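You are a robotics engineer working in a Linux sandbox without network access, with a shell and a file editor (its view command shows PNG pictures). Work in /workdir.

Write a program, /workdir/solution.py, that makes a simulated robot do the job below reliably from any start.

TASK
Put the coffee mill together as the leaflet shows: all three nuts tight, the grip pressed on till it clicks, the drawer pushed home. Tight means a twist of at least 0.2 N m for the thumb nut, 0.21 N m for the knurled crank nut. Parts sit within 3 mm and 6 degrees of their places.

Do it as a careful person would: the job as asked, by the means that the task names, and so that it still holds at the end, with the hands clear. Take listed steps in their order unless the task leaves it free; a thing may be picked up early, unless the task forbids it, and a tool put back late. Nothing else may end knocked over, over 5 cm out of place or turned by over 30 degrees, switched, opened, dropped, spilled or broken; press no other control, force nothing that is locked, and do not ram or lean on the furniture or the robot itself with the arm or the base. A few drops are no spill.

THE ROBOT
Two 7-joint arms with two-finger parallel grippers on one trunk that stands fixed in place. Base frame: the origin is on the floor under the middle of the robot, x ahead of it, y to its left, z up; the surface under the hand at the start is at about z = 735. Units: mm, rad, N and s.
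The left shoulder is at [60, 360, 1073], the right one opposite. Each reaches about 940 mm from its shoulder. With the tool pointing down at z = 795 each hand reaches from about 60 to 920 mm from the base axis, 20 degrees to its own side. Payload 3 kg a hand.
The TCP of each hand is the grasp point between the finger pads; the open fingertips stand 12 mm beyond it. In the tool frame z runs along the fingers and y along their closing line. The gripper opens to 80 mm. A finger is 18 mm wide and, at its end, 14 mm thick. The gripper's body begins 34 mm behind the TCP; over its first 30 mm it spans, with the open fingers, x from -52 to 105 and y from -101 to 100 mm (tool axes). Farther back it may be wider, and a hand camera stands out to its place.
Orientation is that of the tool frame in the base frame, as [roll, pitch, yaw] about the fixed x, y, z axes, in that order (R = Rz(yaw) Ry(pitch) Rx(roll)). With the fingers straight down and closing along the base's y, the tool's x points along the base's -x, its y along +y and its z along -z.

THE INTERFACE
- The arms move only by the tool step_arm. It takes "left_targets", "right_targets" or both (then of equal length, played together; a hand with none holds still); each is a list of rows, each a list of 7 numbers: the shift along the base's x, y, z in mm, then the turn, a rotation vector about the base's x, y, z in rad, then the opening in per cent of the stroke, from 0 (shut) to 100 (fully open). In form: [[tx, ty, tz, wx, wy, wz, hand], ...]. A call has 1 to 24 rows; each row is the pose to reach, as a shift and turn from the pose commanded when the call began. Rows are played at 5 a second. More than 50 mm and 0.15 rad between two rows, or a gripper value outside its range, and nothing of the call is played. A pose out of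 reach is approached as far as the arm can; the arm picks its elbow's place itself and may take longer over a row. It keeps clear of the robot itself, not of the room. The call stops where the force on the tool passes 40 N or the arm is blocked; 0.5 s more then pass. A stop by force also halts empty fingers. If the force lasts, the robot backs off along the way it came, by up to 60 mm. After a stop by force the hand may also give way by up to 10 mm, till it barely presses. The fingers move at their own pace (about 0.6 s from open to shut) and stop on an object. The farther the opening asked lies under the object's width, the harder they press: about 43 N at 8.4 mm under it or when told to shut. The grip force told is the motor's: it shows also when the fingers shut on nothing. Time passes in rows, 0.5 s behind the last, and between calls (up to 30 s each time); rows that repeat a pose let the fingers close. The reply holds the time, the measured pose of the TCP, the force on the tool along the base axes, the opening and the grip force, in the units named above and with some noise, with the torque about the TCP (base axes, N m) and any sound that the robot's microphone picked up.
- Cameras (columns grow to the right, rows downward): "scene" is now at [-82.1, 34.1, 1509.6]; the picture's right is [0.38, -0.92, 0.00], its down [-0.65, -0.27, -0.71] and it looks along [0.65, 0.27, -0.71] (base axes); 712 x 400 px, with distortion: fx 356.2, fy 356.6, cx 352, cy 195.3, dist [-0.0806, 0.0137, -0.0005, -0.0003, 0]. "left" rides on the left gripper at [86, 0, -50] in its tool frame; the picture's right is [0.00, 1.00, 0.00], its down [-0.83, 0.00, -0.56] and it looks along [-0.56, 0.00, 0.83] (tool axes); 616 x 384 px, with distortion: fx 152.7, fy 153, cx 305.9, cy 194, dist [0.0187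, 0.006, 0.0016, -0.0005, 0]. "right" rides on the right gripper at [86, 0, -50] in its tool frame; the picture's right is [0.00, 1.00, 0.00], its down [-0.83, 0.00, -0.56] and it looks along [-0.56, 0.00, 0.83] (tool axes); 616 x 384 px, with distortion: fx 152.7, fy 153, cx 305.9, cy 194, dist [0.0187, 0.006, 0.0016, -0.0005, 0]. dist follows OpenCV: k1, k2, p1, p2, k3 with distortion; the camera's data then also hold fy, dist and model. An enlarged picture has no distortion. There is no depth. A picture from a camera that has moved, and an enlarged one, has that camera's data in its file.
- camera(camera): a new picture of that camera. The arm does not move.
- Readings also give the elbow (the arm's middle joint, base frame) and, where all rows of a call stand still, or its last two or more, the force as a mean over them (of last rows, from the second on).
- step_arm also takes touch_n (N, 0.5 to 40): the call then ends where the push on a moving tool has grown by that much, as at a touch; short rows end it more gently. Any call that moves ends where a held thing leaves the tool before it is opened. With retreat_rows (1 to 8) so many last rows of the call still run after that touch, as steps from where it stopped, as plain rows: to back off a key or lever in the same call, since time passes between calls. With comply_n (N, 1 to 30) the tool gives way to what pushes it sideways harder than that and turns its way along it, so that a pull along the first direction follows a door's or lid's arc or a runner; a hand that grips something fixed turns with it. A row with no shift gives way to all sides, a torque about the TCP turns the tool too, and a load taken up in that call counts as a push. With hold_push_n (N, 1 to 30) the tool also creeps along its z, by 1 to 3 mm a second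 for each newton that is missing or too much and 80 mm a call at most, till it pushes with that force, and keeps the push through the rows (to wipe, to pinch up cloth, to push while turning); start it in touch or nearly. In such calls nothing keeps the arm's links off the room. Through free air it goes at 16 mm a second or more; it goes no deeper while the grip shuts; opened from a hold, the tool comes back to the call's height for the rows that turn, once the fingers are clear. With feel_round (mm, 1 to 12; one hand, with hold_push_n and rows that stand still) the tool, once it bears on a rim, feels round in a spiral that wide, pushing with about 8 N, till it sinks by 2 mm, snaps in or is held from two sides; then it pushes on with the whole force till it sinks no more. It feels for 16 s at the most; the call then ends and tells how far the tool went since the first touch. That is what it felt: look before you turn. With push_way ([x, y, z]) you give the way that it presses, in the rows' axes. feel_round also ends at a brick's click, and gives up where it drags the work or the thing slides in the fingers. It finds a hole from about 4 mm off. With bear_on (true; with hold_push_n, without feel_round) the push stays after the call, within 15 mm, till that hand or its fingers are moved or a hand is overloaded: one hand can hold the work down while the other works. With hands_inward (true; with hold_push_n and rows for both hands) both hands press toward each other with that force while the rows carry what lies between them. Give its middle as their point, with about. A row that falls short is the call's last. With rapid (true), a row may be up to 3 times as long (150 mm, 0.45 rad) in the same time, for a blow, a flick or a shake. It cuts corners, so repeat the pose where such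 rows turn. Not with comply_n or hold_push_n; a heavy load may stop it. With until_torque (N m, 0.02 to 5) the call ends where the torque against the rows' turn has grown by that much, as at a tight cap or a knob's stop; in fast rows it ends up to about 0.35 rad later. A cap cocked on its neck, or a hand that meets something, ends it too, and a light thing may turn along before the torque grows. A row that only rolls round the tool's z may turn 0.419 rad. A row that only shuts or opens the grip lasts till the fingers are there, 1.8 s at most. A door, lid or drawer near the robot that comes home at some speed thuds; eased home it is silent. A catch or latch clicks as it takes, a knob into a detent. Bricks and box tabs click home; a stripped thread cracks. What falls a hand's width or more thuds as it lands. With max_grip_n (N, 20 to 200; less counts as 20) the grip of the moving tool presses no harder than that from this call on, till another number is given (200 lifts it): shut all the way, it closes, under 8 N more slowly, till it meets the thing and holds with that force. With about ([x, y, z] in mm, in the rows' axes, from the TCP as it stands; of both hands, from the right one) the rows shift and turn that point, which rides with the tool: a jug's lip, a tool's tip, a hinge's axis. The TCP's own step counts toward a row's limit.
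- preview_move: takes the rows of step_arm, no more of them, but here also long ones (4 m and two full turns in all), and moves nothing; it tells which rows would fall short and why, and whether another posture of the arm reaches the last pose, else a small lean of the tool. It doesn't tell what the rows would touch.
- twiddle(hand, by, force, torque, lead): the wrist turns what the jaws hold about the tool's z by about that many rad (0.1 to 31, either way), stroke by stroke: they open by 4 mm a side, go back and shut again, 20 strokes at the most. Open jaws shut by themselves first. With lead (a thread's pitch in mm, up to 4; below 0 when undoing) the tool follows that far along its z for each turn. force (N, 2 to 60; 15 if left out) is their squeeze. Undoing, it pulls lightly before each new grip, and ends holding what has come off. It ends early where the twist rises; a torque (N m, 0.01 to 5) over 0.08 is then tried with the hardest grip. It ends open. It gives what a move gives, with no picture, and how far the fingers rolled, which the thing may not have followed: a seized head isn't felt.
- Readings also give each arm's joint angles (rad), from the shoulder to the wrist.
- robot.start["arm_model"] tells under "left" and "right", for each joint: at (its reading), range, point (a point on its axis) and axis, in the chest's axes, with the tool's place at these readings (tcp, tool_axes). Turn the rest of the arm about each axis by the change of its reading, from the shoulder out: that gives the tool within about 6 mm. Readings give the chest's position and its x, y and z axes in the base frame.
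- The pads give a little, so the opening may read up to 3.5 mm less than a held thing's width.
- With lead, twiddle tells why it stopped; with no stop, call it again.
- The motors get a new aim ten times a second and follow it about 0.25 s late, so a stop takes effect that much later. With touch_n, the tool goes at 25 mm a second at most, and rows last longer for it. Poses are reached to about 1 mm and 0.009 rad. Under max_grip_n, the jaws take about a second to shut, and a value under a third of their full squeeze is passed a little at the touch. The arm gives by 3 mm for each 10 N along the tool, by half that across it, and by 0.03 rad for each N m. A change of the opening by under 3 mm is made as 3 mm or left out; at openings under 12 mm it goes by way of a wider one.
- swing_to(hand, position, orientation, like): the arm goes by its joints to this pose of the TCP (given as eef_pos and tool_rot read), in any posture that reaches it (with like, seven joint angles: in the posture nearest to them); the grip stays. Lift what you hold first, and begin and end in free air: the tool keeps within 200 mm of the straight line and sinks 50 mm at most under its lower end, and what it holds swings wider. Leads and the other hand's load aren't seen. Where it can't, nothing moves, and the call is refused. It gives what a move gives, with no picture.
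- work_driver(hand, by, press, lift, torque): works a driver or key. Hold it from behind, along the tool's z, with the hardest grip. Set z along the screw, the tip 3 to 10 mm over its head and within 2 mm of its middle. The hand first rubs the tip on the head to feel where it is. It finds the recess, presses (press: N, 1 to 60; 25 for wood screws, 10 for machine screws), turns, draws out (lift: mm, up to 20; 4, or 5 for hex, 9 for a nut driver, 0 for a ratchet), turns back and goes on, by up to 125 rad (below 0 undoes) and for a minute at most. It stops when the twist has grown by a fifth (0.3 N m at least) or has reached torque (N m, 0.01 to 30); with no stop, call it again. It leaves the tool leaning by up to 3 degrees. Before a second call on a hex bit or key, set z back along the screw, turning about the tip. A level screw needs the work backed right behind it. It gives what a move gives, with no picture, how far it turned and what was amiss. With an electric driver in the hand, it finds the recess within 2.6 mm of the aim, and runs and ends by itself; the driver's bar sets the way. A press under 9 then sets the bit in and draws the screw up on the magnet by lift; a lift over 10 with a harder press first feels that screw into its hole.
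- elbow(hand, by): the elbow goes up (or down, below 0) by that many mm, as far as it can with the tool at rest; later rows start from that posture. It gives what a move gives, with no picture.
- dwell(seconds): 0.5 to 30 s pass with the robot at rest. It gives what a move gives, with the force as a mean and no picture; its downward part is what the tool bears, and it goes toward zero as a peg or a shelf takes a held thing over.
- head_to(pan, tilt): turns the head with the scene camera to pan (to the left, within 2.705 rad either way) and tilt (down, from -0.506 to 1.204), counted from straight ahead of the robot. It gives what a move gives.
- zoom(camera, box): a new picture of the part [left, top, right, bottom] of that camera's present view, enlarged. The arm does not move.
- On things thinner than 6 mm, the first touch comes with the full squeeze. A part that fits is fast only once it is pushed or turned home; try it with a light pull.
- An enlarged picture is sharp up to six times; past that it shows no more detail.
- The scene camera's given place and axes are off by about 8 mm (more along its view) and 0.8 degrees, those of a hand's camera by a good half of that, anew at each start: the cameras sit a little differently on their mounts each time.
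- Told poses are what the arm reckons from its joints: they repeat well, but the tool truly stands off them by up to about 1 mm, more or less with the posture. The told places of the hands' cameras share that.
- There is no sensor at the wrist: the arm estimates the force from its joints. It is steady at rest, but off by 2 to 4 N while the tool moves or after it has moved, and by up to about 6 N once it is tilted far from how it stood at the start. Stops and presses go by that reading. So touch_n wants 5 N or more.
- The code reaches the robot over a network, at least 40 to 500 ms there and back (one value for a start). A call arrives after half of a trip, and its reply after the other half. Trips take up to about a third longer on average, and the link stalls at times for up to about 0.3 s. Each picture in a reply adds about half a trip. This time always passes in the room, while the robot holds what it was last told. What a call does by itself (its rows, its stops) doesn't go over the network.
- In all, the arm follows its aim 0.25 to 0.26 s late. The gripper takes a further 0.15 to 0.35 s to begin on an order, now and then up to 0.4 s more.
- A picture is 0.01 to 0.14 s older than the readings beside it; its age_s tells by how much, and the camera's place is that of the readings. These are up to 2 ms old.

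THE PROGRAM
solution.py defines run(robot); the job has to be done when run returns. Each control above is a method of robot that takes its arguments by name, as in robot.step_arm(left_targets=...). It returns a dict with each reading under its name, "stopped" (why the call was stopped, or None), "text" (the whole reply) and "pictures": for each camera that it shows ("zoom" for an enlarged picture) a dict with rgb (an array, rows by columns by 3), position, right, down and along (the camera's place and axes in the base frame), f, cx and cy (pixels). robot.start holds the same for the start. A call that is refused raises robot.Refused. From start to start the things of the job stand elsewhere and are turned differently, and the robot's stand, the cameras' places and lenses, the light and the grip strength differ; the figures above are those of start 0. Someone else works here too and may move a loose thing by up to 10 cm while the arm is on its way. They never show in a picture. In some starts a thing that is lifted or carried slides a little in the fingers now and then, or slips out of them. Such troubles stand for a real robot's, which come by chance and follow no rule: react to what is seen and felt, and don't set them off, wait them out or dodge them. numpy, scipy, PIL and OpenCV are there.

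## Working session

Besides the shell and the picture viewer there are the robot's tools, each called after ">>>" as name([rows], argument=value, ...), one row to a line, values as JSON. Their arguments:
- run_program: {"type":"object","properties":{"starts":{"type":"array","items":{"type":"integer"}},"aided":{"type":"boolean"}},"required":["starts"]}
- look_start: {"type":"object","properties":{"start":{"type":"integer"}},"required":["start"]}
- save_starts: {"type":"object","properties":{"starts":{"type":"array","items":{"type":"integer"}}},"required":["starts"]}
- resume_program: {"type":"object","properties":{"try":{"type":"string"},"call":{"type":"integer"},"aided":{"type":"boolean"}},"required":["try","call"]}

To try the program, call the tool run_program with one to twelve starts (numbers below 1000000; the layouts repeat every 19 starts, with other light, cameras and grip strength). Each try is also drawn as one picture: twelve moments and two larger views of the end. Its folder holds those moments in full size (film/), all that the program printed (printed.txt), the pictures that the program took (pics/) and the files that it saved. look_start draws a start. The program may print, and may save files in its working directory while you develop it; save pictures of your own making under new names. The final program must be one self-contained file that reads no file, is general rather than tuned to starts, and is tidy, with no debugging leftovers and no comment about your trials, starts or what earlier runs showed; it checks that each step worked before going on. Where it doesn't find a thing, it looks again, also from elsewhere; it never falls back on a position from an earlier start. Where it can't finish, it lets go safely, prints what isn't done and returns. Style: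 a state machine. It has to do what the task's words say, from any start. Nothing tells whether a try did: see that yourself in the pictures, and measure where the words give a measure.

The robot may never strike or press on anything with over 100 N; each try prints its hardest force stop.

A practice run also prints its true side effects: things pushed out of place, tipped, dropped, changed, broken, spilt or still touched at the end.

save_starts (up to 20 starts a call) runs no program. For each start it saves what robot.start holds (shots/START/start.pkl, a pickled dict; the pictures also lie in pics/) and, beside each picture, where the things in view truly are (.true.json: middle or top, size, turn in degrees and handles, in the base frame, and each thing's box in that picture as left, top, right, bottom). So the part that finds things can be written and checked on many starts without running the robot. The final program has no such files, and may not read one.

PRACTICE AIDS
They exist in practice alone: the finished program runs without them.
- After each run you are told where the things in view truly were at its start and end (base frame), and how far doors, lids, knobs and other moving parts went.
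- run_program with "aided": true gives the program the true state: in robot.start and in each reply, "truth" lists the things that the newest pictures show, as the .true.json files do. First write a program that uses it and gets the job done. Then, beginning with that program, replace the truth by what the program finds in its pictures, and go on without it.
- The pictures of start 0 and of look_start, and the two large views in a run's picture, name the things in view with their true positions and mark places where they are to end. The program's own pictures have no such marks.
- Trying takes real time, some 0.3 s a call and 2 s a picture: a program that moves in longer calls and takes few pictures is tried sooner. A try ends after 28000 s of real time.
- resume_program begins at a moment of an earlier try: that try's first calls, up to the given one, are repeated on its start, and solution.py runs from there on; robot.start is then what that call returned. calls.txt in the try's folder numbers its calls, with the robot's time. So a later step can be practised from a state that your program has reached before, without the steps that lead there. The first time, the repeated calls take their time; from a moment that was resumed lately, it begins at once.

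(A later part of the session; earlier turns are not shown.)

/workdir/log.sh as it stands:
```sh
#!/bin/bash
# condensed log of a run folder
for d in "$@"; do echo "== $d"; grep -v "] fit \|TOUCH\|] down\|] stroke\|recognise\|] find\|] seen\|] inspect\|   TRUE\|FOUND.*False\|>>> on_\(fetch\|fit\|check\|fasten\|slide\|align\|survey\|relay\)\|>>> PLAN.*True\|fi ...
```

```bash
cd /workdir && N=200 W=190 ./log.sh runs/044_start31 | grep -v "] confirm" | awk 'NR<=45'; echo ...; tail -5 runs/044_start31/log.txt | cut -c1-200
```

```text
== runs/044_start31
fit: the bridge does not go onto its seat
>>> on_recover bridge t 273.2 w 21.4 call 148
fasten: the thumb is not in its seat
>>> on_recover thumb2 t 802.7 w 41.2 call 347
>>> on_search thumb2 t 809.3 w 51.2 call 349
   ! 419 elbow ['right hand out of reach, approached as far as the arm can: row 1']
   ! 422 step_arm ['right hand out of reach, approached as far as the arm can: row 4 (row 4: joint 7 at its end (1 is at the shoulder); short by 11.0 mm and 0.0 rad)']
   ! 423 step_arm ['right hand out of reach, approached as far as the arm can: row 1 (row 1: joint 7 at its end (1 is at the shoulder); short by 10.0 mm and 0.0 rad)']
   ! 424 step_arm ['right hand out of reach, approached as far as the arm can: row 1 (row 1: joint 7 at its end (1 is at the shoulder); short by 10.0 mm and 0.0 rad)']
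   ! 425 step_arm ['right hand out of reach, approached as far as the arm can: row 1 (row 1: joint 7 at its end (1 is at the shoulder); short by 9.0 mm and 0.0 rad)']
fasten: the right arm did not arrive (it fell short)
>>> on_recover knurled t 1037.0 w 38.0 call 425
   ! 427 step_arm ['right hand out of reach, approached as far as the arm can: row 3 (row 3: joint 6, 7 at its end (1 is at the shoulder); short by 31.0 mm and 0.017 rad)']
   [429] unfolded [-0.925, -0.637, -0.017, 2.47, -0.007, 1.309, -0.939] [ 270.2 -650.7 1149.5] yaw 56.02 tilt [ 84.31 158.81]
   ! 436 step_arm ['right hand out of reach, approached as far as the arm can: row 2 (row 2: joint 3 at its end (1 is at the shoulder); short by 10.0 mm and 0.0 rad)']
fasten: the right arm did not arrive (it fell short)
>>> on_recover knurled t 1073.8 w 38.0 call 436
   ! 438 step_arm ['right hand out of reach, approached as far as the arm can: row 3 (row 3: joint 6, 7 at its end (1 is at the shoulder); short by 21.0 mm and 0.0 rad)']
   [440] unfolded [-0.923, -0.642, -0.016, 2.471, -0.009, 1.309, -0.93] [ 270.3 -649.4 1150.5] yaw -77.27 tilt [-112.04  140.69]
   ! 447 step_arm ['right hand out of reach, approached as far as the arm can: row 2 (row 2: joint 3 at its end (1 is at the shoulder); short by 11.0 mm and 0.0 rad)']
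fasten: the right arm did not arrive (it fell short)
>>> on_recover knurled t 1113.7 w 38.0 call 447
   ! 449 step_arm ['right hand out of reach, approached as far as the arm can: row 3 (row 3: joint 6, 7 at its end (1 is at the shoulder); short by 20.0 mm and 0.0 rad)']
   [451] unfolded [-0.92, -0.641, -0.019, 2.471, -0.012, 1.309, -0.93] [ 269.6 -650.  1150.1] yaw -115.96 tilt [-152.35   95.66]
   ! 459 step_arm ['right hand out of reach, approached as far as the arm can: row 4 (row 4: joint 7 at its end (1 is at the shoulder); short by 10.0 mm and 0.0 rad)']
   ! 460 step_arm ['right hand out of reach, approached as far as the arm can: row 1 (row 1: joint 7 at its end (1 is at the shoulder); short by 9.0 mm and 0.0 rad)']
   ! 461 step_arm ['right hand out of reach, approached as far as the arm can: row 1 (row 1: joint 7 at its end (1 is at the shoulder); short by 8.0 mm and 0.0 rad)']
   ! 462 step_arm ['right hand out of reach, approached as far as the arm can: row 1 (row 1: joint 7 at its end (1 is at the shoulder); short by 8.0 mm and 0.0 rad)']
fasten: the right arm did not arrive (it fell short)
>>> on_recover knurled t 1159.7 w 38.0 call 462
   ! 464 step_arm ['right hand out of reach, approached as far as the arm can: row 3 (row 3: joint 6, 7 at its end (1 is at the shoulder); short by 31.0 mm and 0.0 rad)']
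   [466] unfolded [-0.925, -0.641, -0.016, 2.47, -0.007, 1.311, -0.939] [ 269.6 -649.7 1150. ] yaw 43.51 tilt [ 66.49 167.  ]
   ! 474 step_arm ['right hand out of reach, approached as far as the arm can: row 2 (row 2: joint 3 at its end (1 is at the shoulder); short by 7.0 mm and 0.017 rad)']
fasten: the right arm did not arrive (it fell short)
>>> on_recover knurled t 1200.4 w 38.0 call 474
   ! 476 step_arm ['right hand out of reach, approached as far as the arm can: row 3 (row 3: joint 6, 7 at its end (1 is at the shoulder); short by 21.0 mm and 0.0 rad)']
   [478] unfolded [-0.922, -0.642, -0.017, 2.473, -0.012, 1.307, -0.934] [ 269.7 -649.7 1149.8] yaw 179.97 tilt [-179.79    0.  ]
   ! 486 step_arm ['right hand out of reach, approached as far as the arm can: row 4 (row 4: joint 7 at its end (1 is at the shoulder); short by 11.0 mm and 0.0 rad)']
   ! 487 step_arm ['right hand out of reach, approached as far as the arm can: row 1 (row 1: joint 7 at its end (1 is at the shoulder); short by 10.0 mm and 0.0 rad)']
   ! 488 step_arm ['right hand out of reach, approached as far as the arm can: row 1 (row 1: joint 7 at its end (1 is at the shoulder); short by 10.0 mm and 0.0 rad)']
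   ! 489 step_arm ['right hand out of reach, approached as far as the arm can: row 1 (row 1: joint 7 at its end (1 is at the shoulder); short by 8.0 mm and 0.0 rad)']
fasten: the right arm did not arrive (it fell short)
>>> on_recover knurled t 1244.2 w 38.0 call 489
   ! 491 step_arm ['right hand out of reach, approached as far as the arm can: row 3 (row 3: joint 6, 7 at its end (1 is at the shoulder); short by 31.0 mm and 0.017 rad)']
...
fasten: the right arm did not arrive (it fell short)
>>> on_finish knurled t 1890.0 w 38.0 call 699
   ! 703 step_arm ['right hand out of reach, approached as far as the arm can: row 3 (row 3: joint 6, 7 at its end (1 is at the shoulder); short by 31.0 mm and 0.017 rad)']
   [705] unfolded [-0.927, -0.644, -0.016, 2.475, -0.009, 1.307, -0.935] [ 269.  -649.7 1149.8] yaw -100.36 tilt [-137.96  115.2 ]
Not done: knurled, grip, drawer
```

```bash
cd /workdir && wc -l src/*.py
```

```text
   215 src/a_geom.py
    81 src/b_parts.py
   175 src/c_see.py
   278 src/c_zfind.py
   183 src/d_arm.py
    66 src/e_plan.py
   102 src/f_parts.py
   803 src/g_job.py
   189 src/h_states.py
  2092 total
```

```bash
cd /workdir && cat src/d_arm.py src/e_plan.py
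```

```text
# ---------------------------------------------------------------- the arms

UPPER_ARM, FOREARM, WRIST_BACK, WRIST_ASIDE = 326.6, 392.8, 207.0, 88.0
TWIST_MIDDLE, TWIST_RANGE = -0.785, 2.86
REST_JOINTS = [-0.9, -0.6, 0.0, 2.5, 0.0, 1.3, -0.9]


def square_to(v, axis):
    return v - (v @ axis) * axis


class Arm:
    def __init__(self, job, side):
        self.job, self.side = job, side
        self.sign = 1 if side == "left" else -1
        start = job.robot.start
        self.lens = View(start["pictures"][side])
        self.shoulder = start["chest position"] + np.array(start["arm_model"][side]["point"][0]) @ start["chest axes"]
        self.mount = inv(self.T) @ self.lens.T
        self.rest = flat(270, self.sign * 650, 1150) @ DOWN
        self.opening = self.width
        self.load, self.calibrated = None, False
        self.missed = []        # poses that it set out for and did not reach
        self.cramped = False    # whether a move has fallen short since it was last parked

    def read(self, name):
        return self.job.reading[f"{self.side}_{name}"]

    @property
    def T(self):
        return pose(self.read("eef_pos"), Rotation.from_euler("xyz", self.read("tool_rot")).as_matrix())

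    @property
    def width(self):
        return self.read("grip_width")

    @property
    def force(self):
        return np.array(self.read("wrist_force"))

    def holds(self):
        return abs(self.width - self.load.width) < 2.5

    def posture(self, T):
        """Elbow, wrist, spare reach, forearm roll and wrist twist (from mid-range) with the elbow up."""
        z, knuckle = T[:3, 2], apply(T, (0, 0, -WRIST_BACK))
        level = unit((knuckle - self.shoulder) * (1, 1, 0))
        hinge = np.cross((0, 0, 1), level)
        out = ahead = unit(np.cross(z, hinge))
        for _ in range(5):
            wrist = knuckle - WRIST_ASIDE * out
            far = np.linalg.norm(wrist - self.shoulder)
            hinge = unit(np.cross((0, 0, 1), wrist - self.shoulder))
            rise = np.arccos(np.clip((UPPER_ARM ** 2 + far ** 2 - FOREARM ** 2) / (2 * UPPER_ARM * far), -1, 1))
            elbow = self.shoulder + rot(-rise * hinge) @ (wrist - self.shoulder) * UPPER_ARM / far
            found = unit(square_to(rot(0.212 * hinge) @ (wrist - elbow), z))
            out = unit(out + found * np.sign(found @ ahead))
        roll = np.arccos(np.clip(np.cross(out, z) @ hinge, -1, 1))
        twist = wrap(self.sign * np.arctan2(-out @ T[:3, 1], -out @ T[:3, 0]) - TWIST_MIDDLE)
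        return elbow, wrist, UPPER_ARM + FOREARM - far, roll, twist

    def bearing(self, T):
        return np.arctan2(T[1, 3] - self.shoulder[1], T[0, 3] - self.shoulder[0])

    def over(self, T, height):
        """A pose lifted to at least that height, and drawn in on the way if the arm would be too stretched."""
        rise = max(0, height - T[2, 3])
        inward = np.clip(18 - self.posture(raised(T, rise))[2], 0, rise / 3)
        return flat(*-inward * rot((0, 0, self.bearing(T)))[:2, 0], rise) @ T

    def between(self, A, B, pace=45.0, swing=0.14):
        """Poses from A to B that turn the way the wrist can go."""
        yaws = [yaw_of(T @ DOWN) for T in (A, B)]
        leans = [rotvec((flat(yaw=-yaw) @ T @ DOWN)[:3, :3]) for yaw, T in zip(yaws, (A, B))]
        turn = wrap(yaws[1] - yaws[0])
        if abs(turn) > 0.2:
            wanted = self.sign * (self.posture(B)[4] - self.posture(A)[4]) + wrap(self.bearing(B) - self.bearing(A))
            turn += 2 * PI * round((wanted - turn) / (2 * PI))
        angle = abs(turn) + np.linalg.norm(leans[1] - leans[0])
        n = max(1, int(np.ceil(max(np.linalg.norm(B[:3, 3] - A[:3, 3]) / pace, angle / swing))))
        return [flat(*(A[:3, 3] + s * (B[:3, 3] - A[:3, 3])), yaws[0] + s * turn)
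                @ pose(turn=rot(leans[0] + s * (leans[1] - leans[0]))) @ DOWN for s in np.arange(1, n + 1) / n]

    def rows(self, poses, origin):
        return [[float(v) for v in (*(T[:3, 3] - origin[:3, 3]), *rotvec(T[:3, :3] @ origin[:3, :3].T),
                                    np.clip(self.opening / 0.8, 0, 100))] for T in poses]

    def play(self, poses, **options):
        """Runs through the poses; returns why it stopped early, or None."""
        origin = self.T
        for k in range(0, len(poses), 20):
            part = poses[k:k + 20]
            stop = self.job.call("step_arm", **{f"{self.side}_targets": self.rows(part, origin)}, **options)["stopped"]
            if stop:
                return stop
            origin = part[-1]
        return None

    def go(self, *goals, pace=45.0, swing=0.14, rest=0, **options):
        poses = [self.T]
        for goal in goals:
            poses += self.between(poses[-1], goal, pace, swing)
        return self.play(poses[1:] + poses[-1:] * rest, **options)

    def off(self, goal):
        """How far the tool is from a pose, with a degree counted as two mm."""
        error = inv(goal) @ self.T
        return max(np.linalg.norm(error[:3, 3]), 115 * np.linalg.norm(rotvec(error[:3, :3])))

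    def move(self, *goals, within=3.0, **options):
        """A move through free air that has to arrive."""
        stop = self.go(*goals, **options)
        for _ in range(3):
            if stop or not within < self.off(goals[-1]) < 25:
                break
            stop = self.go(goals[-1], **options)
        if stop or self.off(goals[-1]) > within:
            if not self.load or self.holds():
                self.missed.append(goals[-1])
                self.cramped = not stop
            raise Trouble(f"the {self.side} arm did not arrive ({stop or 'it fell short'})")

    def jaws(self, opening, **options):
        self.opening = opening
        self.play([self.T], **options)

    def unwind(self):
        """Rolls the open hand about its own axis to the middle part of the wrist's range."""
        twist = self.read("joint angles")[6] - TWIST_MIDDLE
        excess = twist - np.clip(twist, -1.5, 1.5)
        self.play([flat(*self.T[:3, 3], -self.sign * excess * s) @ pose(turn=self.T[:3, :3]) for s in np.linspace(0.1, 1, 10)])

    def raise_elbow(self):
        """Brings an elbow that has sunk sideways back to the top."""
        for _ in range(2):
            if 0.3 < abs(self.read("joint angles")[2]) < 1.2:
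                self.job.call("elbow", hand=self.side, by=300)

    def swing_to_rest(self):
        """Takes the arm by its joints to its rest, in its usual posture."""
        self.job.call("swing_to", hand=self.side, position=self.rest[:3, 3].tolist(),
                      orientation=Rotation.from_matrix(self.rest[:3, :3]).as_euler("xyz").tolist(), like=REST_JOINTS)
        note(f"unfolded {self.read('joint angles')}", self.T)

    def zoom(self, middle, size):
        """An enlarged picture round a pixel; `size` is its share of the whole view."""
        half = self.lens.size / 2 * np.clip(size, 1 / 6, 0.99)
        middle = np.clip(middle, half + 0.01, self.lens.size - half - 0.01)
        shot = self.job.call("zoom", camera=self.side, box=[float(v) for v in (*(middle - half), *(middle + half))])
        return View(shot["pictures"]["zoom"], self.T @ self.mount, [(Solid(*hand_shape(self.width).pieces[:9]), self.T)])

    def picture(self, point, radius):
        """An enlarged picture of what lies within a radius of a point."""
        q = apply(inv(self.T @ self.mount), point)
        ray = q[:2] / q[2]
        k1, k2 = self.lens.dist[:2]
        middle = ray * (1 + k1 * (ray @ ray) + k2 * (ray @ ray) ** 2) * self.lens.f + self.lens.centre
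        return self.zoom(middle, self.lens.f[1] * radius * np.hypot(1, ray[1]) / q[2] / (self.lens.size[1] / 2))

    def overlook(self):
        """Four enlarged pictures that together cover the table under the hand."""
        return [self.zoom(self.lens.centre + (right, down), 0.29) for down in (-87, 0) for right in (-82, 82)]

    def calibrate(self):
        """Finds where the camera truly sits, from the look of the open finger pads."""
        pads = pad_edges(self.width - 0.15)

        def outline(view, T):
            return pads[view.inside(view.project(apply(T, pads[:, :3])))]

        for radius, span in ((30, 18), (19, 6)):
            views = [self.picture(apply(self.T, (0, side * (self.width / 2 + 5), 0)), radius) for side in (-1, 1)]
            for view in views:
                view.T = self.mount
            steps = np.linspace(-span, span, 25)
            shifts = np.stack(np.meshgrid(steps, steps, steps), -1).reshape(-1, 3)
            scores = sum(agreement(view, outline(view, np.eye(4))[::3], shifts, 6) for view in views)
            T, share = snap(outline, pose(shifts[scores.argmax()]), views, [3] * 3 + [0.008] * 3, (10, 7, 5, 3, 2.5, 2.5))
            if share > 0.6:
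                self.mount = inv(T) @ self.mount
        return share > 0.6


# ---------------------------------------------------------------- room for the hand

def to_segment(P, a, b):
    along = np.clip((P - a) @ (b - a) / ((b - a) @ (b - a)), 0, 1)
    return np.linalg.norm(P - a - along[:, None] * (b - a), axis=1)


def over_table(T, opening):
    return T[2, 3] - TABLE + min((piece.ends * T[2, :3]).min(0).sum() for piece in hand_shape(opening).pieces)


def fingertips(T, way):
    """The point of the shut fingertips that leads when they move that way."""
    corners = apply(T, corners_of(Box(8.5, 12, (0, 11.5))))
    return corners[corners @ way > (corners @ way).max() - 1].mean(0)


def gaps(arm, T, opening, cloud, load=None):
    """The least distance from each piece of the hand, the arm and its load to the points and the table."""
    elbow, wrist = arm.posture(T)[:2]
    pieces = hand_shape(opening).pieces
    local = apply(inv(T), cloud)
    near = local[(abs(local - (25, 0, -75)) < (115, 135, 120)).all(1)]
    found = [piece.distance(near).min(initial=50) for piece in pieces]
    found.append(over_table(T, opening))
    high = cloud[cloud[:, 2] > min(wrist[2], T[2, 3] + 100) - 90]
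    for a, b in ((apply(T, (0, 0, -170)), apply(T, (0, 0, -230))), (apply(T, (0, 0, -WRIST_BACK)), wrist), (wrist, elbow)):
        found.append(to_segment(high, a, b).min(initial=200) - 62)
    if load is not None:
        found.append(Box(*SHAPES[load.kind].ends.T).distance(apply(inv(load.held), local)).min(initial=50))
    return np.array(found)


def strain(arm, T):
    """How awkward a pose is for the arm; infinite when it is out of reach."""
    _, _, spare, roll, twist = arm.posture(T)
    if spare < 6 or abs(twist) > TWIST_RANGE - 0.15 - 0.25 * roll or roll > 1.25 or spare > 490:
        return np.inf
    missed = sum(2 + 6 * (abs(T - other)[:3, :3].max() < 0.3) for other in arm.missed if np.linalg.norm((T - other)[:2, 3]) < 60)
    return (max(0, 50 - spare) / 22) ** 2 + (twist / 2.6) ** 4 + (roll / 0.9) ** 2 + missed


def trouble_at(arm, T, opening, cloud, least, rises=(0, 45, 100)):
    """The cost of coming down to a pose: strain and tight places."""
    cost = max(strain(arm, raised(T, rise)) for rise in (0, rises[-1]))
    if np.isfinite(cost):
        room = np.min([gaps(arm, raised(T, rise), opening, cloud) for rise in rises], 0)
        if np.delete(room, -4).min() < least or room[-4] < 0.5:
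            return np.inf
        cost += (np.maximum(0, 1 - room / 14) ** 2).sum() * 3
    return cost


def route(arm, goal, cloud):
    """The ends of a straight way from over the tool to over a pose, at the lowest height that is clear."""
    start = arm.T
    lowest = min(TABLE + 175, np.inf if np.linalg.norm((goal - start)[:2, 3]) > 100 else start[2, 3])
    for height in np.arange(max(goal[2, 3], lowest), TABLE + 440, 20):
        A, B = arm.over(start, height), arm.over(goal, height)
        room = [gaps(arm, T, max(arm.opening, arm.width), cloud, arm.load).min()
                for T in [A] + arm.between(A, B, 20, 0.15)]
        if min(room) >= min(22, max(6, min(room[0], room[-1]) - 1)):
            return A, B
    raise Trouble("no clear way for the arm")
```

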